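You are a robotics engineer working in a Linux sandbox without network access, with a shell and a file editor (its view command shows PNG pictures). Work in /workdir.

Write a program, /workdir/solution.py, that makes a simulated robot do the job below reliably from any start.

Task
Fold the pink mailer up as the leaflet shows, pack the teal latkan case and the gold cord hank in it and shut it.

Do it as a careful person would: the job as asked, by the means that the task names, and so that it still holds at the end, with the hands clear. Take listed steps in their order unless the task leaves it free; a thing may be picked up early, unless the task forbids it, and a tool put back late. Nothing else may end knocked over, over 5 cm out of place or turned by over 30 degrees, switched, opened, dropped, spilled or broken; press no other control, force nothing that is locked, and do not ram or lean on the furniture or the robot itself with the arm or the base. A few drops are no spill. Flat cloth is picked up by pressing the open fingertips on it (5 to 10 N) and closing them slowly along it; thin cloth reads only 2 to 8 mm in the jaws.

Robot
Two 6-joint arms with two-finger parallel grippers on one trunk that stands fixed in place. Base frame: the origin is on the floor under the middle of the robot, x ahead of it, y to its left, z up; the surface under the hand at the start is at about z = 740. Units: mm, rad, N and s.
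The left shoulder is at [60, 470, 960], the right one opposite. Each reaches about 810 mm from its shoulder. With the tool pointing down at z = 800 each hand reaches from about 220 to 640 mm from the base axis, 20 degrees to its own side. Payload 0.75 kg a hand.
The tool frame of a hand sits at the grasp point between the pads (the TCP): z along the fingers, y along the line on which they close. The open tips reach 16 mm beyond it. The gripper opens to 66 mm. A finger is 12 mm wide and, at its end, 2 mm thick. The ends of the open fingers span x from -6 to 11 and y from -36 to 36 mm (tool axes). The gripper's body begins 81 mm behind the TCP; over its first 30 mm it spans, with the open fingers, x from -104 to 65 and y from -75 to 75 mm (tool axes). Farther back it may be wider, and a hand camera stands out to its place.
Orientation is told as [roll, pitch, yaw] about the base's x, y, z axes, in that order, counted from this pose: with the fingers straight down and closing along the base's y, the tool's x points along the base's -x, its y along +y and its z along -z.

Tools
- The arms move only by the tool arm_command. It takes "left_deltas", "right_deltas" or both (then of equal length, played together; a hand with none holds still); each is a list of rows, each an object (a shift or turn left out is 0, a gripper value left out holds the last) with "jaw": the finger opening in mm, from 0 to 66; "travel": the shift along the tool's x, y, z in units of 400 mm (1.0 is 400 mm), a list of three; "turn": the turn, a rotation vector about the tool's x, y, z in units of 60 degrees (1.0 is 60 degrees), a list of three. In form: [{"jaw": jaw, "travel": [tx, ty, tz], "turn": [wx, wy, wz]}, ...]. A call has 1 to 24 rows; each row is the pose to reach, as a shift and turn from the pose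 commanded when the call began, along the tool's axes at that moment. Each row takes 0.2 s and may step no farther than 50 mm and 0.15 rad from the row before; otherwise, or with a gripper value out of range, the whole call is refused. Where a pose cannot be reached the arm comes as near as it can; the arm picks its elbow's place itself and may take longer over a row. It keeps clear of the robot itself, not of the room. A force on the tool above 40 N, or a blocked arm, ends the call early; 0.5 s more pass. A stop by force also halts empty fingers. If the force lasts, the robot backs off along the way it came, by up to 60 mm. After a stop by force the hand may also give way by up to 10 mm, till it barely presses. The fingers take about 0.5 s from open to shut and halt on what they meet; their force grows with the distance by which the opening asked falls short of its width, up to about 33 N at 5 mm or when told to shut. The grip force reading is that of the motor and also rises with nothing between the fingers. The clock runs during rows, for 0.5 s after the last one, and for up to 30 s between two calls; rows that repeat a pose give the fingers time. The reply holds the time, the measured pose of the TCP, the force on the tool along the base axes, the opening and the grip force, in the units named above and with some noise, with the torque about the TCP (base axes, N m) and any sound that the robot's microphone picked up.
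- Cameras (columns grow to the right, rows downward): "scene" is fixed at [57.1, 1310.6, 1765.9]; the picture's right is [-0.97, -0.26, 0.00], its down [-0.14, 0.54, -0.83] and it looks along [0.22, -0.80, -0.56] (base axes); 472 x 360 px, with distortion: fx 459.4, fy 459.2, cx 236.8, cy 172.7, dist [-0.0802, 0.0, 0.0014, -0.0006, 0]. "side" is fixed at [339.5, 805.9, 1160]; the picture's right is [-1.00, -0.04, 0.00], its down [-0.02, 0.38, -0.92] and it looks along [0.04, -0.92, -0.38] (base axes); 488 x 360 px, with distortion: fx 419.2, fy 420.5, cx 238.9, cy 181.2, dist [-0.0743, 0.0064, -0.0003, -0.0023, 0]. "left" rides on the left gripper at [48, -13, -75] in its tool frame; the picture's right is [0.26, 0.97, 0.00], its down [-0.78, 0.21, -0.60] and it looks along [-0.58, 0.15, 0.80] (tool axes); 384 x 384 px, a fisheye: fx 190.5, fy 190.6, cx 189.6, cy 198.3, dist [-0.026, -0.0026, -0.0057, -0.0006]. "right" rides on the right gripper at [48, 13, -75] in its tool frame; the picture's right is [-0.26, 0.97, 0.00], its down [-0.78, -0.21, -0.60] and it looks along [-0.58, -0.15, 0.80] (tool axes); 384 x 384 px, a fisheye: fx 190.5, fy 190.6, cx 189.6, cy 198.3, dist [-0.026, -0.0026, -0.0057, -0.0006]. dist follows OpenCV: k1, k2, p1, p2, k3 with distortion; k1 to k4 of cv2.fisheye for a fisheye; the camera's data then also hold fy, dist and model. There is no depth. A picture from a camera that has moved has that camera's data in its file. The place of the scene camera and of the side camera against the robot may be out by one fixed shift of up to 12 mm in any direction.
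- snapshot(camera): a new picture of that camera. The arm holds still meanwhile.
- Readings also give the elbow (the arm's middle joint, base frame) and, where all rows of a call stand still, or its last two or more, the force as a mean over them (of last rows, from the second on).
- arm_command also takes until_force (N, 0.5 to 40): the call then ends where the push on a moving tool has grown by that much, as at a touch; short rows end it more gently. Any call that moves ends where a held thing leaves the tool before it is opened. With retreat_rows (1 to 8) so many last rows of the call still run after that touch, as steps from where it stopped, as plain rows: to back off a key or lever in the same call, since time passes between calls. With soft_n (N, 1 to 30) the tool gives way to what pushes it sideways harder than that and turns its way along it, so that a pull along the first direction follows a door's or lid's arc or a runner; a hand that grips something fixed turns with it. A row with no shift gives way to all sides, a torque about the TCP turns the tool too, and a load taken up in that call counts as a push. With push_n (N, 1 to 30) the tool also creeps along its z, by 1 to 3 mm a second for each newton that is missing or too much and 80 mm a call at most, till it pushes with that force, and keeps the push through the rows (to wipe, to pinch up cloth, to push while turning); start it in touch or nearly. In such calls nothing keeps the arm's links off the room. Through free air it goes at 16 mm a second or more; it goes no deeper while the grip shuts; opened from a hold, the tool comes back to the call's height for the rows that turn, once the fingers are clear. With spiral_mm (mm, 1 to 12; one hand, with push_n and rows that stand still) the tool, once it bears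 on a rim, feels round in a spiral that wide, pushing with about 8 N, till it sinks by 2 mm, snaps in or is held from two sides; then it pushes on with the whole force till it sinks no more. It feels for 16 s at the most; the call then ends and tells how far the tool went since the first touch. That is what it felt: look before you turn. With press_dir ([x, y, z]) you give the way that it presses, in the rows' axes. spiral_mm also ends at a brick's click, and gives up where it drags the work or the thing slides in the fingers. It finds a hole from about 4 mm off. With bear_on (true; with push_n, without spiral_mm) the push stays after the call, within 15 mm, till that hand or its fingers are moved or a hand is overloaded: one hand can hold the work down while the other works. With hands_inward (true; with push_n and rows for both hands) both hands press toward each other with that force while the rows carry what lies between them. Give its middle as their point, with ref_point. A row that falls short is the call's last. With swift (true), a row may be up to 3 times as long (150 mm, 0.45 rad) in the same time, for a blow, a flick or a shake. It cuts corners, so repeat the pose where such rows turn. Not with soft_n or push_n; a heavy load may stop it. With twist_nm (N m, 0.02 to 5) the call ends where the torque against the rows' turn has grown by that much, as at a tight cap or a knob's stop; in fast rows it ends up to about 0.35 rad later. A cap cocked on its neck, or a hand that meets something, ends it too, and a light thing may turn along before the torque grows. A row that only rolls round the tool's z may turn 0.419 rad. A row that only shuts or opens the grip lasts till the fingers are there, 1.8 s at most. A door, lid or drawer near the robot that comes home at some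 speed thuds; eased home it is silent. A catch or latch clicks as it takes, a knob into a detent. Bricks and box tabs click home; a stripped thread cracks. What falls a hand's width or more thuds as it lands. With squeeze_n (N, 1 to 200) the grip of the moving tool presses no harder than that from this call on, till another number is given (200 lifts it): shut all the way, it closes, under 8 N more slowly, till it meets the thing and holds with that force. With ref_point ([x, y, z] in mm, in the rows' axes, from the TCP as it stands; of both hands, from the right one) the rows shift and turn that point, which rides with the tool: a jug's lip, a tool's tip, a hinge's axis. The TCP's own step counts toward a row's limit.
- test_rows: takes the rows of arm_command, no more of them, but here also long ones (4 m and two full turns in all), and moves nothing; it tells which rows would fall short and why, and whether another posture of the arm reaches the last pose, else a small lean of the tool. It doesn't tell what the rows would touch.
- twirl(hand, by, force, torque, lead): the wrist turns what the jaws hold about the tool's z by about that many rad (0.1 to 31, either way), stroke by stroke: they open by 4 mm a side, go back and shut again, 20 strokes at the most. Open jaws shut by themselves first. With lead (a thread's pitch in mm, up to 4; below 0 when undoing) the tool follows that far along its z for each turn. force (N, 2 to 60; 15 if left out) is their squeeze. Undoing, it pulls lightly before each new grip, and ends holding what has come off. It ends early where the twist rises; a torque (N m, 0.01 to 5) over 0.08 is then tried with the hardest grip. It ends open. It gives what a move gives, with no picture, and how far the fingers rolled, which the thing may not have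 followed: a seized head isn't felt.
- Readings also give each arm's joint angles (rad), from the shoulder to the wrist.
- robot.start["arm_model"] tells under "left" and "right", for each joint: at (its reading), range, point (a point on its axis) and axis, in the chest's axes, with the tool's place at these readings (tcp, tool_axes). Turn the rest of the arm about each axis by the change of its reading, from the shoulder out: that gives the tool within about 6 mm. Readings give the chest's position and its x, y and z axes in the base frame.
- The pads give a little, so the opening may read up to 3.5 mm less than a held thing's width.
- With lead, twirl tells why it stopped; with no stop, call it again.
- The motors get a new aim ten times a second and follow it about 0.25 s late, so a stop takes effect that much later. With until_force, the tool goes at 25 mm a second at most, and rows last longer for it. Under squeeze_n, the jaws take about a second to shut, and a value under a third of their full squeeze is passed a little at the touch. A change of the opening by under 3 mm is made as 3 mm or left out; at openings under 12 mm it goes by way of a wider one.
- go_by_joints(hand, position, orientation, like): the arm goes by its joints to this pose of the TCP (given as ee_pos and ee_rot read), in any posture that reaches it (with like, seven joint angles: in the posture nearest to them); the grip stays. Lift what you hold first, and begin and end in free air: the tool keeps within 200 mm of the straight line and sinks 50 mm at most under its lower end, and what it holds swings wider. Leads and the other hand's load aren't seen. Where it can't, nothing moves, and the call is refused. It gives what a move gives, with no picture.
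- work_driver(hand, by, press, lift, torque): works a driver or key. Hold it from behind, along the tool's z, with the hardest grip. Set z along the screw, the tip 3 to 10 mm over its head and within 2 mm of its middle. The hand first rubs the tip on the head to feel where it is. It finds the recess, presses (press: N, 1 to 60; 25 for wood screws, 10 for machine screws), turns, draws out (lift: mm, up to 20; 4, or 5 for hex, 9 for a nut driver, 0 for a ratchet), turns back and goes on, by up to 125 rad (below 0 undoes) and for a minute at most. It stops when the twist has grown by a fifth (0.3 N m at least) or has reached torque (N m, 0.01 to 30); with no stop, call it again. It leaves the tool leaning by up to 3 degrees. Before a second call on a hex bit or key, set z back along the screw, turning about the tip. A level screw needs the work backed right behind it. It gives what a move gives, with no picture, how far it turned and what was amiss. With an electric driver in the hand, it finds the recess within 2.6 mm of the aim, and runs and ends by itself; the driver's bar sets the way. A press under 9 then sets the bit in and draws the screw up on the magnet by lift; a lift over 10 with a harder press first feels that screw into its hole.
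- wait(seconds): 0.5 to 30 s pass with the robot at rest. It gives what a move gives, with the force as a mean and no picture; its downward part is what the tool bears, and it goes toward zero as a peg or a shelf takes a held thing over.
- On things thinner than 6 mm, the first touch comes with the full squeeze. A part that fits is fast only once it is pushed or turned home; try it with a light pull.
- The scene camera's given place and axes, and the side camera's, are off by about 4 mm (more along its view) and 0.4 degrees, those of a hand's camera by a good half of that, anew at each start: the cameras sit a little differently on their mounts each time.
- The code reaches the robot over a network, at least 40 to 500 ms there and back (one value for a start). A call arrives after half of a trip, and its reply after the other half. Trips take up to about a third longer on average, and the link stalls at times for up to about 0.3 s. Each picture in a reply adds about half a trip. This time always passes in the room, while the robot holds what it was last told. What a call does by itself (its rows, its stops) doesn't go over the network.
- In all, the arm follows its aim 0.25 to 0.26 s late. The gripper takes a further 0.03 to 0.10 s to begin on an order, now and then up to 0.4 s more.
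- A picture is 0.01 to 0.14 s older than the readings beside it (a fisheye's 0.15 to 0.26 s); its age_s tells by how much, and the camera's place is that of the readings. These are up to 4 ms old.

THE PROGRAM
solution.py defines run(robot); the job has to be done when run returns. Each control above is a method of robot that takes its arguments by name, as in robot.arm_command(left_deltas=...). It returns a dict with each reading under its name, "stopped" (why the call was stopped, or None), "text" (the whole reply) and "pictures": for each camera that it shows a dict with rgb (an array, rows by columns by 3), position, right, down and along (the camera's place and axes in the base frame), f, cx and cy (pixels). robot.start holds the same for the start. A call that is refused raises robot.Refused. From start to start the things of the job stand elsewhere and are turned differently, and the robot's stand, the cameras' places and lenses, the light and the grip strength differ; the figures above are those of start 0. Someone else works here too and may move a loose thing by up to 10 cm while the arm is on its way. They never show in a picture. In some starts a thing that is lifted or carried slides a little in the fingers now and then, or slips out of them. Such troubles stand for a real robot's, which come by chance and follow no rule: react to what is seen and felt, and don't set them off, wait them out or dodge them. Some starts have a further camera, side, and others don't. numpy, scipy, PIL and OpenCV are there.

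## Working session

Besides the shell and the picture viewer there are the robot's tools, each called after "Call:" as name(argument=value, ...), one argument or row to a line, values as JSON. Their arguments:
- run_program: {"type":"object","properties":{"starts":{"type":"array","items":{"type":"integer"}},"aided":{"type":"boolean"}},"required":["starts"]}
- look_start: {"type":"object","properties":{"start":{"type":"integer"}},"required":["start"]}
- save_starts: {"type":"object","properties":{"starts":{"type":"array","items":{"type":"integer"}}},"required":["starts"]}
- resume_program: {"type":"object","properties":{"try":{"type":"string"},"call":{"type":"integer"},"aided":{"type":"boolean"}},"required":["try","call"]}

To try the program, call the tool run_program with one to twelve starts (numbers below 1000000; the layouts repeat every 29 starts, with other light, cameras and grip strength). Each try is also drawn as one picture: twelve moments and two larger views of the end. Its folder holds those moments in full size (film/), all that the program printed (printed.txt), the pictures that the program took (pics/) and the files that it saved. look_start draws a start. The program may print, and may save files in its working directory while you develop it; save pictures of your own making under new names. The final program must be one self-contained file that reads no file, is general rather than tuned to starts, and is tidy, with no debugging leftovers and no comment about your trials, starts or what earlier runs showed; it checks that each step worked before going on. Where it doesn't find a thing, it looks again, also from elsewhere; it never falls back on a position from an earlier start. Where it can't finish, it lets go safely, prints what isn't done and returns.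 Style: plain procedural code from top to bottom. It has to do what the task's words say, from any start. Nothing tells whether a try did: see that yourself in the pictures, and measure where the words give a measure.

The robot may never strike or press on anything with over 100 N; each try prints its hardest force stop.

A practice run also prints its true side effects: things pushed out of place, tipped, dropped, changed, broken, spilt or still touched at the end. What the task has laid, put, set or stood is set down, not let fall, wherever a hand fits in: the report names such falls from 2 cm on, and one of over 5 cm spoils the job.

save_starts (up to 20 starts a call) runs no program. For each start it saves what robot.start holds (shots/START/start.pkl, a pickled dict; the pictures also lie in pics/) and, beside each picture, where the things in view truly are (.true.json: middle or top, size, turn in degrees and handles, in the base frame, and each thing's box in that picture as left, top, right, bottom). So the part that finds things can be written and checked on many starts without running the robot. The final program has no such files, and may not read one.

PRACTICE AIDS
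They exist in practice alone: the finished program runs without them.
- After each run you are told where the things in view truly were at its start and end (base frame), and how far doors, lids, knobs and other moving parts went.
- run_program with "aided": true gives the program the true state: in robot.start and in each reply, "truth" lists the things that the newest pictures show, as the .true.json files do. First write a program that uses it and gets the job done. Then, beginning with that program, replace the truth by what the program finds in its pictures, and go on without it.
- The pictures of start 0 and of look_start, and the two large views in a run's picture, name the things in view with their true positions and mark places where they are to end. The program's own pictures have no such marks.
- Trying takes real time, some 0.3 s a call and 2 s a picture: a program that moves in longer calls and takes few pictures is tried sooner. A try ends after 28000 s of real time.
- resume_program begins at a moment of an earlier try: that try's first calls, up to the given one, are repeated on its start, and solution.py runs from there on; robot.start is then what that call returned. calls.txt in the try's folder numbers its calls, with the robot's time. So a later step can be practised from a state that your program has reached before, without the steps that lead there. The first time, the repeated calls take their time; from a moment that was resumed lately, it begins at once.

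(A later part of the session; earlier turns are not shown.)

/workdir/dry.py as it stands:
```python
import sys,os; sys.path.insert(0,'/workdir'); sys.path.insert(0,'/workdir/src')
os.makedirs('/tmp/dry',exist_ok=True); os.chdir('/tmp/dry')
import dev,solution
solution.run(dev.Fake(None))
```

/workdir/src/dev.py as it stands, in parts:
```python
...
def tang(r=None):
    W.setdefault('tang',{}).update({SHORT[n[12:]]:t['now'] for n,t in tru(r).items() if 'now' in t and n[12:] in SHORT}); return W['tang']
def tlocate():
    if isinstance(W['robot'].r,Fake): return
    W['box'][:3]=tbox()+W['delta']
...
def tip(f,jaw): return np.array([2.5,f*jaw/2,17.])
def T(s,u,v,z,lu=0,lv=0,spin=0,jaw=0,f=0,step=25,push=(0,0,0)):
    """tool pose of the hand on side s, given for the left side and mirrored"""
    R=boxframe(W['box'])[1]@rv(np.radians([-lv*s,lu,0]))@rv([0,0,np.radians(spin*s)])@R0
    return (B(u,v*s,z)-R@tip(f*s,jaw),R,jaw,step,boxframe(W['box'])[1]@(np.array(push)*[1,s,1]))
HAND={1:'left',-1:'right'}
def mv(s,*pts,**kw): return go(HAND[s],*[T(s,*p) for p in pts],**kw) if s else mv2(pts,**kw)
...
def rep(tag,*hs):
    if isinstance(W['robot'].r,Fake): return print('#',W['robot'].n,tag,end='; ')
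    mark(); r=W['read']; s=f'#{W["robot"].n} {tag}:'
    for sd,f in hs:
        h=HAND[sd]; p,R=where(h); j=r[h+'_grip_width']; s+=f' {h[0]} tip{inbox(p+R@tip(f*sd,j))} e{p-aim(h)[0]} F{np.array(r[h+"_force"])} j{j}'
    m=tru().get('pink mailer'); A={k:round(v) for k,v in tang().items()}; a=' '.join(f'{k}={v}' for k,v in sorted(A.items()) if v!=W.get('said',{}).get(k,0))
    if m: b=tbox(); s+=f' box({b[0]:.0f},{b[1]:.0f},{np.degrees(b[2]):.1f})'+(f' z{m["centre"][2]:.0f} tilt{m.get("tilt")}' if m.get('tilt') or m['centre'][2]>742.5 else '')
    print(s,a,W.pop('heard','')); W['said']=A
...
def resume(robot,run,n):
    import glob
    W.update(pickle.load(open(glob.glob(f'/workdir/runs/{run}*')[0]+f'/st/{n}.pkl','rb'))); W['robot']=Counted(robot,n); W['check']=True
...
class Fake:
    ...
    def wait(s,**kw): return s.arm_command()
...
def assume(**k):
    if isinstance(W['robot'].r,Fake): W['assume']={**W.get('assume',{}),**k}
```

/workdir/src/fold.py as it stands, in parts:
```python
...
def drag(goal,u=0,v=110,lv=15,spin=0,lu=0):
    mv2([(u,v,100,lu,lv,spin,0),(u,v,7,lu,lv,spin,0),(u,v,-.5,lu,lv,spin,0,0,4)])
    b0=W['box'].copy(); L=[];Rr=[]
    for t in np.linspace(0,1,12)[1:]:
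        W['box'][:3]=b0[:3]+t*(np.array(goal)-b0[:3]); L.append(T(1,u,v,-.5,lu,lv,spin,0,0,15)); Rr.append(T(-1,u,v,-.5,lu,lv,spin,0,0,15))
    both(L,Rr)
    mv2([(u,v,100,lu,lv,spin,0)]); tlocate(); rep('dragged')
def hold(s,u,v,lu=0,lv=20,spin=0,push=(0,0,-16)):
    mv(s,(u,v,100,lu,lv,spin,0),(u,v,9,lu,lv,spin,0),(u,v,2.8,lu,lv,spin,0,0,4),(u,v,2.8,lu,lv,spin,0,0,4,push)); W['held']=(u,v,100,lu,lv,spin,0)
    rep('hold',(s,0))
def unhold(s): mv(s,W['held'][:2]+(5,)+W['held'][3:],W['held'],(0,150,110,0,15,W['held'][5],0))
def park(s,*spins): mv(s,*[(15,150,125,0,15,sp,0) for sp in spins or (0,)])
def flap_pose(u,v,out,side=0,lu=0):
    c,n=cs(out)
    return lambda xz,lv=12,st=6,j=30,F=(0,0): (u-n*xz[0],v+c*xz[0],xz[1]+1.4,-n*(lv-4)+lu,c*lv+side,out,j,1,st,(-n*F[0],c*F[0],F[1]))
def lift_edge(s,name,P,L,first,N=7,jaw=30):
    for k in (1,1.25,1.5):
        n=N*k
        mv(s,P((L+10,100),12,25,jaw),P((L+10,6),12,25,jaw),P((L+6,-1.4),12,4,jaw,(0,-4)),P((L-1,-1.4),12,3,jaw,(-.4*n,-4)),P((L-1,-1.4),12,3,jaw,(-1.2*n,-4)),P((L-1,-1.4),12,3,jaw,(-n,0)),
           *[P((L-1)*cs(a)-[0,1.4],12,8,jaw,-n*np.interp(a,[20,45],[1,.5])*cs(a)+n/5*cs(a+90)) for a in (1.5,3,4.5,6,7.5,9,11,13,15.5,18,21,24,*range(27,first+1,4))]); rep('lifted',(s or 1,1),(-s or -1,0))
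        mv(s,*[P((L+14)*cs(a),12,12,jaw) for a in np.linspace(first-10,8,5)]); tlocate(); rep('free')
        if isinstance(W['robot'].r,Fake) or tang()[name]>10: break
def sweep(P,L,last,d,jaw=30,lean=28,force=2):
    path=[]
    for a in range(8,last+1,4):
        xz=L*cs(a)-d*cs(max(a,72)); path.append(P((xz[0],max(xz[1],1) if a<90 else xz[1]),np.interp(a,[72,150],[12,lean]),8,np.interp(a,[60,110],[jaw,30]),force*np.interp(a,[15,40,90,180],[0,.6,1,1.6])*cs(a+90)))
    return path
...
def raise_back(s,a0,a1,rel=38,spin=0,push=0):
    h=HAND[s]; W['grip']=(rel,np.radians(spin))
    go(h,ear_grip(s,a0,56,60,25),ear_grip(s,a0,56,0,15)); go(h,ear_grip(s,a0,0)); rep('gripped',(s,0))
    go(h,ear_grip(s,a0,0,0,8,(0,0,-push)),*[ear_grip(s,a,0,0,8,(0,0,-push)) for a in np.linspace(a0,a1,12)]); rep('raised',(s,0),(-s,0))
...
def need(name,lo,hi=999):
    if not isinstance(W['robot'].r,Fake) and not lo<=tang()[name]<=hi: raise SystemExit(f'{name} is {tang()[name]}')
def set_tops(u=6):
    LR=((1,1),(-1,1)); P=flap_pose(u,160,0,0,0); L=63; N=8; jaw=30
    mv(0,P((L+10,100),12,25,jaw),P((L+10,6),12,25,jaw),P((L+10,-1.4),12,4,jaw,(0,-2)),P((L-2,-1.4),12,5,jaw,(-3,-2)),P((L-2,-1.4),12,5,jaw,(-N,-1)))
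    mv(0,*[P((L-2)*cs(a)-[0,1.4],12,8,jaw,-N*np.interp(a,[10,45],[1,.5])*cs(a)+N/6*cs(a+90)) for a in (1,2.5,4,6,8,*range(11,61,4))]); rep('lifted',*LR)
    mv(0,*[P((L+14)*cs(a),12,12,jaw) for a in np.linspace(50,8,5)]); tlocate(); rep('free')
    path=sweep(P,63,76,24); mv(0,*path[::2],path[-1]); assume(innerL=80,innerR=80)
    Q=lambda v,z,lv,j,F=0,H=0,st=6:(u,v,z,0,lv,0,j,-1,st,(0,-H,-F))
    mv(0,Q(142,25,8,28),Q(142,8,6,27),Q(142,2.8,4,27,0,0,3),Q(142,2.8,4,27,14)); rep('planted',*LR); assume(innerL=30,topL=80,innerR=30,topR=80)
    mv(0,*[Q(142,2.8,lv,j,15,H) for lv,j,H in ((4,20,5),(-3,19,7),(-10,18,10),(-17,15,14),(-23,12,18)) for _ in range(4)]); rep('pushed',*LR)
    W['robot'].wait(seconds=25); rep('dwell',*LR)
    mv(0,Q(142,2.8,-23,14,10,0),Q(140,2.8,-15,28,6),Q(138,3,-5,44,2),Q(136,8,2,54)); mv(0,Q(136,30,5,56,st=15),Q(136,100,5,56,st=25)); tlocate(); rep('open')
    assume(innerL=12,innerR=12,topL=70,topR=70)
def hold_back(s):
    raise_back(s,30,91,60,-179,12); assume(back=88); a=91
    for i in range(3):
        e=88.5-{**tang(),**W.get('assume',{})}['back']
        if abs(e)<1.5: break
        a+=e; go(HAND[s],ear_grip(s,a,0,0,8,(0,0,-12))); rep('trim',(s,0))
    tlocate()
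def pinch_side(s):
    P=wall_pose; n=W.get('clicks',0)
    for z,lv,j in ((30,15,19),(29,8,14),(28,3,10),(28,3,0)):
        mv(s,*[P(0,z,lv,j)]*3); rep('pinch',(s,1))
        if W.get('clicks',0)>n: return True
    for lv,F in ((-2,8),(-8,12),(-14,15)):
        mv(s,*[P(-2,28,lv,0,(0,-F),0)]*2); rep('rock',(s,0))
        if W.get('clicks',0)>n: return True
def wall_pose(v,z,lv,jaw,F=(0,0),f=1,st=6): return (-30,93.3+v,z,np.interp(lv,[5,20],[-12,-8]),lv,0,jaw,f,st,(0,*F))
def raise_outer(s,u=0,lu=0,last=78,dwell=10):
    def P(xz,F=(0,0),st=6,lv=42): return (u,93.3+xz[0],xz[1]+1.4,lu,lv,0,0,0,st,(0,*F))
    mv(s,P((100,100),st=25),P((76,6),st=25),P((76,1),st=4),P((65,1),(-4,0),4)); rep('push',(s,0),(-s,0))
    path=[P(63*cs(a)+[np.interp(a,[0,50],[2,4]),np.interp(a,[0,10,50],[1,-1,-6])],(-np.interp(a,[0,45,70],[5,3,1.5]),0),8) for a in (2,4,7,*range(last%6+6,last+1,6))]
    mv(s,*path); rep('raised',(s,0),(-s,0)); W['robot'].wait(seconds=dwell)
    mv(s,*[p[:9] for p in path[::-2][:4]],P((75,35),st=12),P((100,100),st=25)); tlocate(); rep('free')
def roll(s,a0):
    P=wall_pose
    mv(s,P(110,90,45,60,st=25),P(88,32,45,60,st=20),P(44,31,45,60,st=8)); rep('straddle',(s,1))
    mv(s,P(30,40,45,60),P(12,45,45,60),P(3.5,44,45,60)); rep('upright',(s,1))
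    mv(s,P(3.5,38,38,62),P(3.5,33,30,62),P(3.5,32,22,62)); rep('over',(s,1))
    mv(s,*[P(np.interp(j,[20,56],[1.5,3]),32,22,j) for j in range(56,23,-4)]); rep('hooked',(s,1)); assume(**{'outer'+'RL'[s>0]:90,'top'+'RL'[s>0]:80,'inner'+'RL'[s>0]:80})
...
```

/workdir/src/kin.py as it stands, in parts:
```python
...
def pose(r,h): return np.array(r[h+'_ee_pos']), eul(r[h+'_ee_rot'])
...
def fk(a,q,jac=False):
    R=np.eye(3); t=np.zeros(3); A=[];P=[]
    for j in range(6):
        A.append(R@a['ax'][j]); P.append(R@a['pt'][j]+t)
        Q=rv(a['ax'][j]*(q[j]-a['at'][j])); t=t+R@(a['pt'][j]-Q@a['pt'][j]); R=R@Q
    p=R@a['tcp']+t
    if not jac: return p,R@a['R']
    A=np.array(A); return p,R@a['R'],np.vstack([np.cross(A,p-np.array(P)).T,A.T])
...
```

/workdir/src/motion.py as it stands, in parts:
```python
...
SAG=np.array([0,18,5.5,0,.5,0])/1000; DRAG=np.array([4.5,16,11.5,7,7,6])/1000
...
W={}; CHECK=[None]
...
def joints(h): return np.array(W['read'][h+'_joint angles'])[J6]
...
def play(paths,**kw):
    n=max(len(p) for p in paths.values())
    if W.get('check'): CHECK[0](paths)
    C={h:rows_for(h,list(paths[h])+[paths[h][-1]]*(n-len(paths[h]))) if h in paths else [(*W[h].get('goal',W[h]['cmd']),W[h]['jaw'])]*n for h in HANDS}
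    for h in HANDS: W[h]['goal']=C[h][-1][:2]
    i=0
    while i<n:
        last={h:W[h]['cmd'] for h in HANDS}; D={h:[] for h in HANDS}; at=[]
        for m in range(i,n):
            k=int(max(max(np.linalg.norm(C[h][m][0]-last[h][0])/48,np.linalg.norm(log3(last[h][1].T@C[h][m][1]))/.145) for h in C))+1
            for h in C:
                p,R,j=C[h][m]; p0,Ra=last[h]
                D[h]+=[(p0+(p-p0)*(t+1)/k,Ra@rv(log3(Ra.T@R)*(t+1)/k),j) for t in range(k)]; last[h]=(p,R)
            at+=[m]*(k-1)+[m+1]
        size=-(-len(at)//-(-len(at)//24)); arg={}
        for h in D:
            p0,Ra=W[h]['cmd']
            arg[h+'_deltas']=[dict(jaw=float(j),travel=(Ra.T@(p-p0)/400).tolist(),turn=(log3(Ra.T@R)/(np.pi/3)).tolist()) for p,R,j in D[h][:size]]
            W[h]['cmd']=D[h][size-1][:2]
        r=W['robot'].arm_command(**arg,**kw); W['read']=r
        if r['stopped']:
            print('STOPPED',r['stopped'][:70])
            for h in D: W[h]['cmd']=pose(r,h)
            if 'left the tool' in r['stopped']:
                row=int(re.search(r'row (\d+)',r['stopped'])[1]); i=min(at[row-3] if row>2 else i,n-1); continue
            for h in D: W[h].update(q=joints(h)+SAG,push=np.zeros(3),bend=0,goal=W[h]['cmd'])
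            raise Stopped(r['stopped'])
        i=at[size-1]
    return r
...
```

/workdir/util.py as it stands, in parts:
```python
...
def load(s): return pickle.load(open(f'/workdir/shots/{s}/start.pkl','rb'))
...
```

```bash
cd /workdir
python3 - <<'E'
s=open('src/fold.py').read()
a=s.index('def set_tops'); b=s.index('def hold_back')
s=s[:a]+'''def set_tops(u=6):
    LR=((1,1),(-1,1)); P=flap_pose(u,160,0,0,0); lift_edge(0,'innerL',P,63,59,8)
    path=sweep(P,63,76,24); mv(0,*path[::2],path[-1]); assume(innerL=80,innerR=80)
    Q=lambda v,z,lv,j,F=0,H=0,st=6:(u,v,z,0,lv,0,j,-1,st,(0,-H,-F))
    mv(0,Q(143,25,8,28),Q(143,8,8,28),Q(143,4,8,28,0,0,3),Q(143,4,8,21,0,2),Q(142,4,8,21,0,4),Q(141,4,8,21,0,6),Q(141,4,8,21,0,6)); rep('centred',*LR); tlocate()
    mv(0,Q(141.5,2.8,6,21,14,6)); assume(innerL=30,topL=80,innerR=30,topR=80)
    mv(0,*[Q(142,2.8,lv,j,15,H) for lv,j,H in ((4,20,6),(-3,19,7),(-10,18,10),(-17,15,14),(-23,12,18)) for _ in range(4)]); rep('pushed',*LR)
    W['robot'].wait(seconds=20); rep('dwell',*LR)
    mv(0,Q(142,2.8,-23,14,10,0),Q(140,2.8,-15,28,6),Q(138,3,-5,44,2),Q(136,8,2,54)); mv(0,Q(136,30,5,56,st=15),Q(136,100,5,56,st=25)); tlocate(); rep('open')
    assume(innerL=12,innerR=12,topL=70,topR=70)
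'''+s[b:]
s=s.replace("raise_back(s,30,91,60,-179,12)","raise_back(s,tang()['back'] if not isinstance(W['robot'].r,Fake) else 42,91,60,-179,12)")
open('src/fold.py','w').write(s)
E
cat > solution.py <<'E'
import sys; sys.path.insert(0,'/workdir/src')
from fold import *
def run(robot):
    resume(robot,'069',87)
    set_tops(); need('topL',55); need('topR',55)
    park(1); hold(-1,12,34,0,18,0,(0,-2,-15)); raise_outer(1); unhold(-1); assume(outerL=43)
    drag([368,-5,0],-5,60,20,0,0)
    park(-1,0,-90,-179); hold_back(-1); roll(1,44); pinch_side(1)
E
python3 dry.py 2>&1 | grep -E "near|Error"
```

```text
   near at #96 of 10 rows: {'l fing-fearL': (-1, 4), 'r fing-fearR': (-1, 4)}
   near at #105 of 12 rows: {'r fing-fearR': (-7, 8), 'l eye-innerL': (-12, 10), 'l rail-innerL': (-11, 11)}
   near at #106 of 11 rows: {'l rail-innerL': (-11, 0), 'r fing-fearR': (-7, 0)}
   near at #107 of 5 rows: {'r fing-fearR': (-2, 0)}
   near at #117 of 4 rows: {'l d405-wingL': (3, 0)}
   near at #121 of 3 rows: {'l fing-topL': (0, 0)}
   near at #123 of 3 rows: {'l fing-topL': (0, 0)}
```

```bash
cd /workdir && cat > solution.py <<'E'
import sys; sys.path.insert(0,'/workdir/src')
from fold import *
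def run(robot):
    resume(robot,'069',87); drag([352,12,0],0,120,15,0,0)
    set_tops(); need('topL',55); need('topR',55)
    park(1); hold(-1,12,34,0,18,0,(0,-2,-15)); raise_outer(1); unhold(-1); assume(outerL=43)
    park(-1,0,-90,-179); hold_back(-1); roll(1,44); pinch_side(1)
E
python3 dry.py 2>&1 | grep -E "near|Error"
```

```text
   near at #99 of 10 rows: {'l fing-fearL': (-1, 4), 'r fing-fearR': (-1, 4)}
   near at #115 of 6 rows: {'l q4': (0.28, 3)}
   near at #117 of 4 rows: {'l d405-wingL': (3, 0)}
   near at #121 of 3 rows: {'l fing-topL': (0, 0)}
   near at #123 of 3 rows: {'l fing-topL': (0, 0)}
```

Call:
resume_program(
  try="069_start18",
  call=87,
  aided=true,
)

```text
start 18: the program ran to its end; ended at 445 s after 38 calls; force stops 0; side effects: order box left front ear is still touched; order box right back ear is still touched; order box flap is still touched; picture: runs/070_start18/film.png
truly, at the start (base frame, mm): pink mailer middle [314.0, 49.0, 741.0], turned -91.0 degrees; teal latkan case middle [396.0, 345.0, 749.0], turned 25.0 degrees; pink mailer inside top [318.0, 49.0, 743.0], turned -91.0 degrees; gold cord hank middle [410.0, -287.0, 748.0], turned -156.0 degrees; pink mailer left back ear middle [404.0, 162.0, 741.0], turned to 0.0 degrees (shut 90.0, open 0.0); pink mailer left outer wall middle [317.0, 174.0, 741.0], turned to -0.0 degrees (shut 90.0, open 0.0); pink mailer left wall top middle [318.0, 209.0, 741.0], turned to 0.0 degrees (shut 90.0, open 0.0); pink mailer left inner wall middle [319.0, 243.0, 741.0], turned to 0.0 degrees (shut 90.0, open 0.0); pink mailer left lid wing middle [492.0, 150.0, 741.0], turned to 0.0 degrees (shut 90.0, open 0.0); pink mailer back wall middle [402.0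, 47.0, 741.0], turned to -0.0 degrees (shut 90.0, open 0.0); pink mailer left front ear middle [231.0, 166.0, 741.0], turned to -0.0 degrees (shut 90.0, open 0.0); pink mailer lid middle [489.0, 45.0, 741.0], turned to -0.0 degrees (shut 90.0, open 0.0); pink mailer right outer wall middle [311.0, -76.0, 741.0], turned to -0.0 degrees (shut 90.0, open 0.0); pink mailer right wall top middle [310.0, -111.0, 741.0], turned to 0.0 degrees (shut 90.0, open 0.0); pink mailer right front ear middle [225.0, -64.0, 741.0], turned to -0.0 degrees (shut 90.0, open 0.0); pink mailer right inner wall middle [309.0, -145.0, 741.0], turned to 0.0 degrees (shut 90.0, open 0.0)
truly, at the end (base frame, mm): pink mailer middle [375.0, 8.0, 741.0], turned -94.0 degrees; teal latkan case middle [396.0, 345.0, 749.0], turned 25.0 degrees; pink mailer inside top [379.0, 8.0, 743.0], turned -94.0 degrees; gold cord hank middle [410.0, -287.0, 748.0], turned -156.0 degrees; pink mailer right back ear middle [400.0, -90.0, 771.0], turned to 75.0 degrees (shut 90.0, open 0.0); pink mailer left front ear middle [347.0, 100.0, 774.0], turned to 89.8 degrees (shut 90.0, open 0.0); pink mailer right outer wall middle [367.0, -117.0, 742.0], turned to 0.9 degrees (shut 90.0, open 0.0); pink mailer left back ear middle [412.0, 96.0, 771.0], turned to 88.6 degrees (shut 90.0, open 0.0); pink mailer right front ear middle [334.0, -81.0, 774.0], turned to 87.1 degrees (shut 90.0, open 0.0); pink mailer left outer wall middle [383.0, 133.0, 742.0], turned to 0.0 degrees (shut 90.0, open 0.0); pink mailer right inner wall middle [364.0, -157.0, 779.0], turned to 5.4 degrees (shut 90.0, open 0.0); pink mailer left inner wall middle [385.0, 163.0, 779.0], turned to 28.5 degrees (shut 90.0, open 0.0);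 pink mailer right wall top middle [364.0, -149.0, 746.0], turned to 70.7 degrees (shut 90.0, open 0.0); pink mailer right lid wing middle [428.0, -101.0, 860.0], turned to 0.1 degrees (shut 90.0, open 0.0); pink mailer left wall top middle [386.0, 165.0, 745.0], turned to 68.3 degrees (shut 90.0, open 0.0); pink mailer front wall middle [316.0, 12.0, 773.0], turned to 84.2 degrees (shut 90.0, open 0.0)
truly, parts that move: pink mailer left back ear turns from 90 (shut) to 0 (open) degrees: 0 at the start, 0 to 88.6 on the way, 88.6 at the end; pink mailer left outer wall turns from 90 (shut) to 0 (open) degrees: -0 at the start, -1.3 to 9.6 on the way, 0 at the end; pink mailer left wall top turns from 90 (shut) to 0 (open) degrees: 0 at the start, 0 to 115.6 on the way, 68.3 at the end; pink mailer left inner wall turns from 90 (shut) to 0 (open) degrees: 0 at the start, 0 to 57.3 on the way, 28.5 at the end; pink mailer left lid wing turns from 90 (shut) to 0 (open) degrees: 0 at the start, -1 to 0 on the way, -1 at the end; pink mailer back wall turns from 90 (shut) to 0 (open) degrees: -0 at the start, -0 to 90.2 on the way, 90.2 at the end; pink mailer left front ear turns from 90 (shut) to 0 (open) degrees: -0 at the start, -26.9 to 148.6 on the way, 89.8 at the end; pink mailer lid turns from 90 (shut) to 0 (open) degrees: -0 at the start, -1.3 to -0 on the way, -0.8 at the end
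71 
#104 hold: r tip[  8.8 -33.2   2.3] e[-3.3  0.9 -0.5] F[ 1.4 -1.  18.4] j0.0 box(370,3,0.0)  
#105 push: l tip[  8.2 152.8  13.1] e[ 7.9 -5.1 10.5] F[-3.   6.2  1.8] j0.0 r tip[  9.2 -33.    3. ] e[-2.8  1.1  0.2] F[ 1.8 -0.2 17.4] j0.0 box(370,3,-0.2) innerL=31 outerL=1 topL=105 
#106 raised: l tip[  3.7 106.4  67. ] e[ 3.5 -3.7  9.8] F[-1.4  2.4  0.4] j0.0 r tip[  9.2 -33.1   2.7] e[-2.9  0.9 -0. ] F[ 2.1  1.  17.2] j0.0 box(370,3,-0.2) innerL=28 outerL=0 topL=68 
#108 free: box(370,3,-0.2) innerL=21 topL=54 
#113 gripped: r tip[ 68.1 -90.   42.4] e[6.9 4.2 9.1] F[0.1 0.7 0.8] j1.8 box(372,6,-2.0) bearR=78 topL=55 
#114 raised: r tip[ 34.2 -90.4  35. ] e[-1.1  3.8  9.4] F[-2.2  0.3 12.4] j1.8 l tip[ -2.5 193.  109.1] e[-2.3 -0.1  7.6] F[ 1.7 -0.7 -1.1] j0.0 box(376,8,-5.0) z743 tilt1 back=90 bearR=75 outerR=1 
#115 straddle: l tip[-25.2 133.8  41. ] e[ 4.1 -3.2 10. ] F[-2.8  2.7  2.5] j59.7 box(376,8,-4.0) z742 tilt1 innerL=35 outerL=4 topL=94 
#116 upright: l tip[-25.6  92.7  54.6] e[ 3.7 -3.8 10.6] F[-2.7  2.8  2. ] j59.7 box(375,8,-4.0) fearL=91 outerL=0 

   near at #117 of 6 rows: {'l d405-wingL': (-3, 2)}
#117 over: l tip[-27.   93.4  41.6] e[ 2.4 -3.3 10.2] F[-2.7  3.4  0.7] j62.7 box(375,8,-4.0) fearL=88 innerL=28 outerL=-1 

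   near at #118 of 9 rows: {'l d405-wingL': (-3, 0)}
#118 hooked: l tip[-28.   92.9  38.4] e[ 1.6 -1.8  6.4] F[ 3.  -4.  -1.1] j23.7 box(375,8,-4.0) z743 tilt1 bearR=76 front=84 topL=68 

   near at #119 of 4 rows: {'l d405-wingL': (-2, 0)}
#119 pinch: l tip[-26.4  88.6  41. ] e[ 2.9 -4.4 11. ] F[-3.   3.6  0.6] j18.6 box(375,8,-4.0) z743 tilt1 fearL=94 front=83 

   near at #120 of 4 rows: {'l d405-wingL': (1, 0)}
#120 pinch: l tip[-27.1  89.   39.4] e[ 2.3 -4.1 10.5] F[-2.3  4.8  1.1] j13.8 box(375,8,-4.0) z743 tilt1 fearL=93 

   near at #121 of 3 rows: {'l d405-lid': (4, 0)}
#121 pinch: l tip[-27.   89.6  37.4] e[ 2.5 -3.4  9.5] F[-3.3  4.7  1.3] j9.6 box(375,8,-4.0) z743 tilt1 fearL=92 
#122 pinch: l tip[-27.4  89.7  34.8] e[ 1.8 -4.6  6.8] F[ 4.  -7.7  0. ] j2.1 box(375,7,-4.0) bearR=75 fearL=91 front=82 

   near at #123 of 3 rows: {'l d405-lid': (4, 2)}
#123 rock: l tip[-26.7  89.9  34. ] e[ 3.  -1.4  6. ] F[-0.9  4.7  5.4] j1.8 box(375,8,-4.0) front=83 outerL=0 
#124 rock: l tip[-25.7  90.2  33.8] e[ 4.  -1.3  5.8] F[-1.4  5.2 12.2] j3.0 box(375,8,-4.0) front=84 

   near at #125 of 3 rows: {'l d405-lid': (4, 2)}
#125 rock: l tip[-24.   91.8  33.8] e[5.8 0.2 5.8] F[-1.   8.2 14.8] j6.0 box(375,8,-4.0) fearL=90
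```

```bash
cd /workdir && grep -E "^#|STOP" runs/070*/printed.txt | cut -c1-260 | head -10
```

```text
#90 dragged: box(366,8,0.0) fearR=87 front=86 
#92 lifted: l tip[  5.8 195.5  53.2] e[-0.1  3.1 -0. ] F[-3.3  7.4  3.9] j30.6 r tip[   6.6 -179.4   56.7] e[ 0.6 -2.1  0.5] F[-2.  -6.4  2.1] j30.6 box(366,7,0.0) innerL=45 innerR=43 topL=13 topR=14 
#93 free: box(366,6,0.0) innerL=18 innerR=18 topL=0 topR=0 
#95 centred: l tip[  7.  162.8   2. ] e[1.1 0.6 1. ] F[-2.5 11.3  2.8] j21.9 r tip[   5.2 -162.4    1.2] e[-0.6  0.3  0.3] F[ -2.3 -10.5   3.3] j22.8 box(368,5,0.0) innerL=57 innerR=57 outerL=2 outerR=2 topL=16 topR=17 
STOPPED stopped in row 24 (left hand): the held thing left the tool; the comma
STOPPED stopped in row 2 (left hand): the held thing left the tool; the comman
#99 pushed: l tip[  7.8 153.2   8.8] e[ 1.8 -0.2  1.1] F[-4.6 23.8 10.4] j12.6 r tip[   4.6 -150.4    7.8] e[-1.5  2.7  0.3] F[ -3.3 -19.3   9.4] j12.0 box(369,4,0.0) fearL=90 fearR=93 innerL=18 innerR=2 outerL=0 outerR=0 topL=111 topR=126 
#100 dwell: l tip[  8.4 152.3   9. ] e[ 2.4 -0.9  1.4] F[-3.9 23.2 14.6] j12.0 r tip[   4.5 -150.7    7.8] e[-1.5  2.5  0.2] F[ -4.3 -21.8  13.5] j12.3 box(369,4,0.0) fearL=91 fearR=94 innerL=13 topL=116 topR=127 
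#102 open: box(370,3,0.0) fearL=88 fearR=87 innerL=25 innerR=5 topL=68 topR=71 
#104 hold: r tip[  8.8 -33.2   2.3] e[-3.3  0.9 -0.5] F[ 1.4 -1.  18.4] j0.0 box(370,3,0.0)  
```

```bash
cd /workdir && grep -c STOPPED runs/0*/printed.txt | grep -v ':0' | tr '\n' ' '; python3 - <<'E'
import pickle,sys; sys.path.insert(0,'/workdir/src')
from fold import *
for n in (95,96,97,98,99):
    w=pickle.load(open(f'/workdir/runs/070_start18/st/{n}.pkl','rb')); r=w['read']
    print(n,r['t'],r['stopped'],[ (np.array(r[h+'_ee_pos']),w[h]['cmd'][0],w[h]['goal'][0]) for h in ('left','right')])
print(pickle.load(open(f'/workdir/runs/070_start18/st/97.pkl','rb'))['read']['text'][:700])
E
```

```text
runs/005_start18/printed.txt:1 runs/012_start0/printed.txt:1 runs/024_start18/printed.txt:1 runs/026_start18/printed.txt:1 runs/030_start18/printed.txt:1 runs/039_start18/printed.txt:1 runs/042_start18/printed.txt:3 runs/044_start18/printed.txt:1 runs/046_start18/printed.txt:1 runs/049_start18/printed.txt:1 runs/051_start18/printed.txt:1 runs/053_start18/printed.txt:1 runs/055_start18/printed.txt:3 runs/056_start18/printed.txt:2 runs/067_start18/printed.txt:1 runs/070_start18/printed.txt:2 95 336.5 None [(array([376.3, 157.9, 760. ]), array([376.5, 143.8, 767.1]), array([376.5, 143.8, 767.1])), (array([ 372.6, -154.1,  760.1]), array([ 374. , -141.4,  767.4]), array([ 374. , -141.4,  767.4]))]
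96 338.1 None [(array([376.3, 156.9, 757.8]), array([371.5, 151.1, 749.9]), array([371.5, 151.1, 749.9])), (array([ 372.7, -154.1,  757.8]), array([ 369.5, -151. ,  750.5]), array([ 369.5, -151. ,  750.5]))]
97 344.1 stopped in row 24 (left hand): the held thing left the tool; the commanded pose is now the measured one [(array([373.8, 143.6, 758.3]), array([361.1, 121.8, 751.7]), array([361.1, 121.8, 751.7])), (array([ 371.2, -142.2,  760.4]), array([ 360. , -122.7,  754.3]), array([ 360. , -122.7,  754.3]))]
98 346.1 stopped in row 2 (left hand): the held thing left the tool; the commanded pose is now the measured one [(array([374.1, 143.4, 758.2]), array([361.1, 121.8, 751.7]), array([361.1, 121.8, 751.7])), (array([ 371.4, -142.6,  760.5]), array([ 360. , -122.7,  754.3]), array([ 360. , -122.7,  754.3]))]
99 348.0 None [(array([374.9, 142.3, 757.8]), array([361.1, 121.8, 751.7]), array([361.1, 121.8, 751.7])), (array([ 371.6, -141.2,  760.1]), array([ 360. , -122.7,  754.3]), array([ 360. , -122.7,  754.3]))]
t: 344.1
left_ee_pos: [373.8, 143.6, 758.3]
left_ee_rot: [0.374, -0.002, 0.007]
left_force: [-2.2, 0.5, 5.9]
left_mean force: [-3.06, 20.8, 19.61]
left_moment: [-0.08, -0.04, -0.11]
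left_grip_width: 12.6
left_finger_force: 3.6
left_joint angles: [0.904, 0.836, 0.0, 1.347, -0.237, 1.265, 1.018]
left_elbow: [221.9, 263.9, 1116.9]
right_ee_pos: [371.2, -142.2, 760.4]
right_ee_rot: [-0.4, 0.045, -0.025]
right_force: [-0.3, -2.4, 5.4]
right_mean force: [-4.39, -20.8, 20.72]
right_moment: [0.07, -0.03, 0.0]
right_grip_width: 13.5
right_finger_force: 4.3
right_joint angles: [0.901, 0.866, 0.0, 1.288, -0.206, 1.344, 0.998]
right_elbow: [226.0, -261.0, 1109.0]
left joints allow a turn about the tool'
```

```bash
cd /workdir && for r in 053 055 056 049 051 024; do echo == $r; grep -E "^#|STOP" runs/$r*/printed.txt | grep -A5 STOP | sed 's/box(.*//' | cut -c1-150 | tail -7; done; grep -E "^#" runs/054*/printed.txt | head -4 | cut -c1-160
```

```text
== 053
STOPPED stopped in row 1 (left hand): the held thing left the tool; the comman
#135 open: l tip[  7.8 171.9  39.8] e[ 1.6 -3.6  4.2] F[ 3.2 -4.8 -1.8] j34.5 r tip[   7.7 -171.4   39.4] e[1.7 3.7 3.9] F[ 3.   3.8 -2.2] j33.9 
== 055
#152 pinch: l tip[-29.7  93.1  35.1] e[ 0.1 -1.1  5.1] F[-4.3  6.1  0. ] j18.9 
STOPPED stopped in row 4 (left hand): the held thing left the tool; the comman
#154 pinch: l tip[-28.5  92.6  34.9] e[ 1.4 -1.1  5.8] F[-3.1  7.1  0.7] j12.6 
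#155 pinch: l tip[-28.6  91.9  35.7] e[ 1.  -3.6  7.9] F[-5.9  6.7  1.4] j12.9 
#156 pinch: l tip[-28.8  92.2  35.4] e[ 0.4 -7.3  7.8] F[ 1.  -7.5  0.3] j11.1 
#158 rock: l tip[-28.4  88.9  35.7] e[ 1.3 -2.4  7.7] F[-4.6  8.4 13. ] j8.4 
#159 rock: l tip[-28.1  89.6  34.6] e[ 1.7 -1.7  6.7] F[-3.3  8.  15.8] j9.3 
== 056
#151 hooked: l tip[-29.7  96.2  32.6] e[0.3 0.9 0.8] F[-1.6 -2.4  0. ] j24.9 
STOPPED stopped in row 4 (left hand): the held thing left the tool; the comman
#153 pinch: l tip[-29.   95.1  35.2] e[1.  0.2 5.3] F[-4.5  7.   0.7] j20.1 
#154 pinch: l tip[-28.3  94.   35.3] e[ 1.7 -1.   6.4] F[-5.2  7.4  0.4] j15.3 
#155 pinch: l tip[-28.5  92.7  35.3] e[ 1.3 -2.3  7.4] F[-5.3  6.5 -0.3] j11.7 
#156 pinch: l tip[-28.5  93.2  34.9] e[ 0.9 -5.2  7.2] F[ 1.8 -6.4 -0.8] j8.7 
#157 rock: l tip[-28.7  89.5  34.9] e[ 1.  -1.7  6.8] F[-5.1  8.3 12.2] j8.4 
== 049
STOPPED stopped in row 15 (left hand): the held thing left the tool; the comma
#161 planted: r tip[ 7.  28.8  3.7] e[-2.3  0.1  0.3] F[ 5.4  7.4 14.7] j30.0 
#162 clear: l tip[-27.9  94.6  40.3] e[3.7 0.9 4.6] F[-0.2  2.1 -0.1] j36.9 
#163 spread: r tip[ 5.9 66.8 24.2] e[-2.2 -4.2 -0. ] F[ -5.8 -11.1  21.9] j46.8 r tip[ 6.7 24.7  3.7] e[-2.2 -4.2 -0. ] F[ -5.8 -11.1  21.9] j46.8 
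#164 spread: r tip[ 6.3 67.4 23.2] e[-1.9 -7.9 -3. ] F[ -7.9 -15.9  21.6] j47.7 r tip[ 7.1 24.3  2.8] e[-1.9 -7.9 -3. ] F[ -7.9 -15.9  21.6] j47.7 
#165 spread: r tip[ 6.3 67.6 23. ] e[-1.9 -9.2 -3.8] F[ -7.3 -15.9  20.7] j48.0 r tip[ 7.  24.2  2.6] e[-1.9 -9.2 -3.8] F[ -7.3 -15.9  20.7] j48.0 
== 051
STOPPED stopped in row 1 (left hand): the force on the tool passed its limit a
== 024
STOPPED stopped in row 7 (left hand): the force on the tool passed its limit at 41 N (the readings are from after the stop); the commanded pose is now
#133 open: l tip[  7.9 195.4  92.3] e[ 1.2  2.2 -3.1] F[-0.6  0.5 -2.4] j54.3 r tip[   8.  -191.8   95.4] e[ 1.4 -1.5  0.1] F[-0.7 -0.5 -1.3] j57.0 box(370,-4,-
#135 hold: r tip[  8.6 -33.9   2.2] e[-3.4  0.2 -0.6] F[-0.2 -0.4 22.4] j0.0 box(370,-3,-2.3) fearR=99 
#136 push: l tip[  2.3 159.3   1.2] e[ 2.2  0.9 -1.2] F[-2.8  9.9  2.8] j0.0 r tip[  8.6 -34.    2.2] e[-3.3  0.1 -0.6] F[-1.2 -3.5 27.2] j0.0 box(370,-3,-2.3) 
#137 raised: l tip[ 3.  82.  61.7] e[ 2.7 -6.6 11.8] F[-3.6  5.1 11.3] j0.0 r tip[  9.9 -35.    2.1] e[-2.2 -0.9 -0.7] F[-1.3 -3.6 26.6] j0.0 box(372,-5,-2.8) b
```

```bash
cd /workdir
python3 - <<'E'
s=open('src/motion.py').read()
s=s.replace("for h in D: W[h]['cmd']=pose(r,h)","for h in D: W[h]['cmd']=fk(W[h],joints(h)-SAG)").replace("q=joints(h)+SAG,","q=joints(h),")
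open('src/motion.py','w').write(s)
E
cat > solution.py <<'E'
import sys; sys.path.insert(0,'/workdir/src')
from fold import *
def run(robot):
    resume(robot,'069',87); drag([348,12,0],0,120,15,0,0)
    set_tops(); need('topL',55); need('topR',55)
    park(1); hold(-1,12,34,0,18,0,(0,-2,-15)); raise_outer(1); unhold(-1); assume(outerL=43); need('outerL',30)
    park(-1,0,-90,-179); hold_back(-1); roll(1,44); pinch_side(1)
E
```

```text
(no output)
```

Call:
resume_program(
  try="069_start18",
  call=87,
  aided=true,
)

```text
start 18: the program ran to its end; ended at 444 s after 37 calls; force stops 0; side effects: order box right back ear is still touched; order box left side is still touched; order box left inner is still touched; order box flap is still touched; picture: runs/071_start18/film.png
truly, at the start (base frame, mm): pink mailer middle [314.0, 49.0, 741.0], turned -91.0 degrees; teal latkan case middle [396.0, 345.0, 749.0], turned 25.0 degrees; pink mailer inside top [318.0, 49.0, 743.0], turned -91.0 degrees; gold cord hank middle [410.0, -287.0, 748.0], turned -156.0 degrees; pink mailer left back ear middle [404.0, 162.0, 741.0], turned to 0.0 degrees (shut 90.0, open 0.0); pink mailer left outer wall middle [317.0, 174.0, 741.0], turned to -0.0 degrees (shut 90.0, open 0.0); pink mailer left wall top middle [318.0, 209.0, 741.0], turned to 0.0 degrees (shut 90.0, open 0.0); pink mailer left inner wall middle [319.0, 243.0, 741.0], turned to 0.0 degrees (shut 90.0, open 0.0); pink mailer left lid wing middle [492.0, 150.0, 741.0], turned to 0.0 degrees (shut 90.0, open 0.0); pink mailer back wall middle [402.0, 47.0, 741.0], turned to -0.0 degrees (shut 90.0, open 0.0); pink mailer left front ear middle [231.0, 166.0, 741.0], turned to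 -0.0 degrees (shut 90.0, open 0.0); pink mailer lid middle [489.0, 45.0, 741.0], turned to -0.0 degrees (shut 90.0, open 0.0); pink mailer right outer wall middle [311.0, -76.0, 741.0], turned to -0.0 degrees (shut 90.0, open 0.0); pink mailer right wall top middle [310.0, -111.0, 741.0], turned to 0.0 degrees (shut 90.0, open 0.0); pink mailer right front ear middle [225.0, -64.0, 741.0], turned to -0.0 degrees (shut 90.0, open 0.0); pink mailer right inner wall middle [309.0, -145.0, 741.0], turned to 0.0 degrees (shut 90.0, open 0.0)
truly, at the end (base frame, mm): pink mailer middle [370.0, 3.0, 741.0], turned -96.0 degrees; teal latkan case middle [396.0, 345.0, 749.0], turned 25.0 degrees; pink mailer inside top [374.0, 2.0, 743.0], turned -96.0 degrees; gold cord hank middle [410.0, -287.0, 748.0], turned -156.0 degrees; pink mailer right back ear middle [391.0, -97.0, 771.0], turned to 74.9 degrees (shut 90.0, open 0.0); pink mailer left front ear middle [345.0, 94.0, 773.0], turned to 93.3 degrees (shut 90.0, open 0.0); pink mailer left wall top middle [379.0, 91.0, 804.0], turned to 90.5 degrees (shut 90.0, open 0.0); pink mailer left inner wall middle [377.0, 79.0, 775.0], turned to 71.3 degrees (shut 90.0, open 0.0); pink mailer left outer wall middle [379.0, 95.0, 773.0], turned to 90.6 degrees (shut 90.0, open 0.0); pink mailer right outer wall middle [357.0, -122.0, 742.0], turned to 0.9 degrees (shut 90.0, open 0.0); pink mailer right front ear middle [327.0, -85.0, 773.0], turned to 87.0 degrees (shut 90.0, open 0.0); pink mailer left back ear middle [409.0, 87.0, 771.0], turned to 94.9 degrees (shut 90.0, open 0.0); pink mailer right wall top middle [354.0, -154.0, 746.0], turned to 69.9 degrees (shut 90.0, open 0.0); pink mailer right inner wall middle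 [353.0, -164.0, 779.0], turned to 3.0 degrees (shut 90.0, open 0.0); pink mailer right lid wing middle [417.0, -108.0, 860.0], turned to 0.1 degrees (shut 90.0, open 0.0); pink mailer front wall middle [311.0, 8.0, 773.0], turned to 86.1 degrees (shut 90.0, open 0.0)
truly, parts that move: pink mailer left back ear turns from 90 (shut) to 0 (open) degrees: 0 at the start, 0 to 94.9 on the way, 94.9 at the end; pink mailer left outer wall turns from 90 (shut) to 0 (open) degrees: -0 at the start, -0 to 90.6 on the way, 90.6 at the end; pink mailer left wall top turns from 90 (shut) to 0 (open) degrees: 0 at the start, -0.8 to 130.4 on the way, 90.5 at the end; pink mailer left inner wall turns from 90 (shut) to 0 (open) degrees: 0 at the start, -2.2 to 71.3 on the way, 71.3 at the end; pink mailer left lid wing turns from 90 (shut) to 0 (open) degrees: 0 at the start, -1 to 0 on the way, -1 at the end; pink mailer back wall turns from 90 (shut) to 0 (open) degrees: -0 at the start, -0 to 89.8 on the way, 89.8 at the end; pink mailer left front ear turns from 90 (shut) to 0 (open) degrees: -0 at the start, -0 to 93.3 on the way, 93.3 at the end; pink mailer lid turns from 90 (shut) to 0 (open) degrees: -0 at the start, -0.8 to -0 on the way, -0.8 at the end
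arR=87 innerL=3 innerR=3 topL=76 topR=70 
#103 hold: r tip[  8.7 -33.8   2.5] e[-3.3  0.1 -0.4] F[ 1.6 -0.4 24.4] j0.0 box(366,6,-0.9)  
#104 push: l tip[  2.6 161.    1.1] e[ 2.5  2.6 -1.2] F[-4.1 10.4  4.2] j0.0 r tip[  8.7 -34.4   2.4] e[-3.3 -0.4 -0.4] F[-0.1 -0.1 23.9] j0.0 box(366,6,-0.9) topL=80 
#105 raised: l tip[  1.7 109.4  61.4] e[ 1.6 -0.9  4.4] F[-3.7  4.   1.9] j0.0 r tip[  9.4 -34.9   2.3] e[-2.6 -0.9 -0.5] F[-0.9 -2.  23.3] j0.0 box(365,5,-1.2) bearL=92 outerL=78 topL=76 
#107 free: box(365,5,-1.2) bearL=93 outerL=43 
#112 gripped: r tip[ 63.5 -95.5  30.8] e[ 2.6 -1.2 -2.5] F[-2.  -1.2  4. ] j1.8 box(368,2,-2.0) bearR=78 
#113 raised: r tip[ 37.1 -97.2  24.3] e[ 1.9 -2.7 -1.2] F[ 2.5  0.1 11.3] j1.8 l tip[ -4.9 197.1 100.8] e[-2.9  4.1 -0.5] F[ 1.3 -0.6 -1.3] j0.0 box(369,2,-5.0) back=90 bearR=77 
#114 straddle: l tip[-27.7 136.8  32.8] e[ 2.3 -0.7  1.6] F[-2.8  1.7  2.5] j59.7 box(368,2,-5.0) bearR=76 innerL=4 outerL=61 topL=87 
#115 upright: l tip[-28.8  97.8  43.1] e[ 1.4  1.  -1. ] F[-3.   4.9  3.3] j59.7 box(368,2,-4.0) fearL=89 outerL=89 topL=78 

   near at #116 of 6 rows: {'l d405-wingL': (-2, 2)}
#116 over: l tip[-30.   96.8  31.8] e[ 0.1 -0.3  0.1] F[-1.8  3.9  1. ] j63.0 box(367,1,-4.0) bearR=77 innerL=9 outerL=87 topL=95 

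   near at #117 of 9 rows: {'l d405-wingL': (-2, 8)}
#117 hooked: l tip[-30.1  95.   31.3] e[-0.2 -0.4 -0.5] F[ 2.3 -4.4 -0.5] j25.2 box(366,0,-3.0) bearR=78 fearL=90 innerL=54 outerL=90 topL=99 

   near at #118 of 4 rows: {'l d405-wingL': (-1, 0)}
#118 pinch: l tip[-30.1  93.2  32.3] e[-0.  -0.5  2.4] F[-4.1  6.7  6.3] j19.8 box(366,1,-4.0) bearR=77 innerL=60 

   near at #119 of 4 rows: {'l d405-wingL': (2, 0)}
#119 pinch: l tip[-29.3  93.4  34.8] e[ 0.7 -2.   6.2] F[-5.2  7.7  8.2] j18.6 box(367,1,-4.0)  

   near at #120 of 3 rows: {'l d405-lid': (5, 0)}
#120 pinch: l tip[-25.6  94.4  38.5] e[ 4.6 -2.9 11. ] F[-1.9  9.7 10.1] j18.6 box(369,2,-5.0) z743 tilt1 bearR=76 innerL=61 outerR=1 
#121 pinch: l tip[-24.8  96.   36.5] e[ 4.9 -5.8  9.3] F[ 4.6 -8.3  3.6] j17.7 box(369,2,-5.0) bearL=90 fearL=89 innerL=64 outerL=89 topL=98 
#122 rock: l tip[-23.4  87.6  36.7] e[ 6.  -3.8  8.7] F[ 0.   3.6 14.9] j18.3 box(370,3,-6.0) bearR=75 topL=97 
#123 rock: l tip[-23.7  87.4  34.8] e[ 5.7 -4.   6.8] F[ 2.6  3.  16.6] j20.1 box(370,3,-6.0) fearL=90 innerL=67 outerL=90 topL=95 
#124 rock: l tip[-23.3  87.3  34.5] e[ 6.  -4.1  6.6] F[ 1.3  4.1 19.3] j23.7 box(370,3,-6.0) bearL=95 fearL=93 innerL=71 outerL=91 topL=91
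```

```bash
cd /workdir
python3 - <<'E'
s=open('src/dev.py').read()
s=s.replace("push=(0,0,0)):\n    \"\"\"tool pose","push=(0,0,0),ask=None):\n    \"\"\"tool pose").replace("R,jaw,step,boxframe","R,jaw if ask is None else ask,step,boxframe")
open('src/dev.py','w').write(s)
s=open('src/fold.py').read()
a=s.index('def pinch_side'); b=s.index('def wall_pose')
s=s[:a]+'''def pinch_side(s,z=43):
    n=W.get('clicks',0)
    def P(lv,j,ask=None,F=0,H=0): return wall_pose(1.4+(65-z)*np.tan(np.radians(max(-lv-6,0))),z,lv,j,(H,-F))+(ask,)
    mv(s,wall_pose(1.5,37,14,24),P(4,21),P(-4,21),P(-12,23)); rep('ready',(s,1))
    for lv,j,ask in ((-12,21,14),(-7,18,8),(-2,15,0),(3,12,0),(8,10,0)):
        mv(s,*[P(lv,j,ask)]*2); rep('lift',(s,1))
        if W.get('clicks',0)>n: return True
    for lv,F in ((3,3),(-2,6),(-8,10),(-14,14)):
        mv(s,*[P(lv,10,0,F)]*2); rep('rock',(s,1))
        if W.get('clicks',0)>n: return True
'''+s[b:]
open('src/fold.py','w').write(s)
E
cat > solution.py <<'E'
import sys; sys.path.insert(0,'/workdir/src')
from fold import *
def run(robot):
    resume(robot,'071',117); tlocate(); W['check']=False
    pinch_side(1)
E
```

```text
(no output)
```

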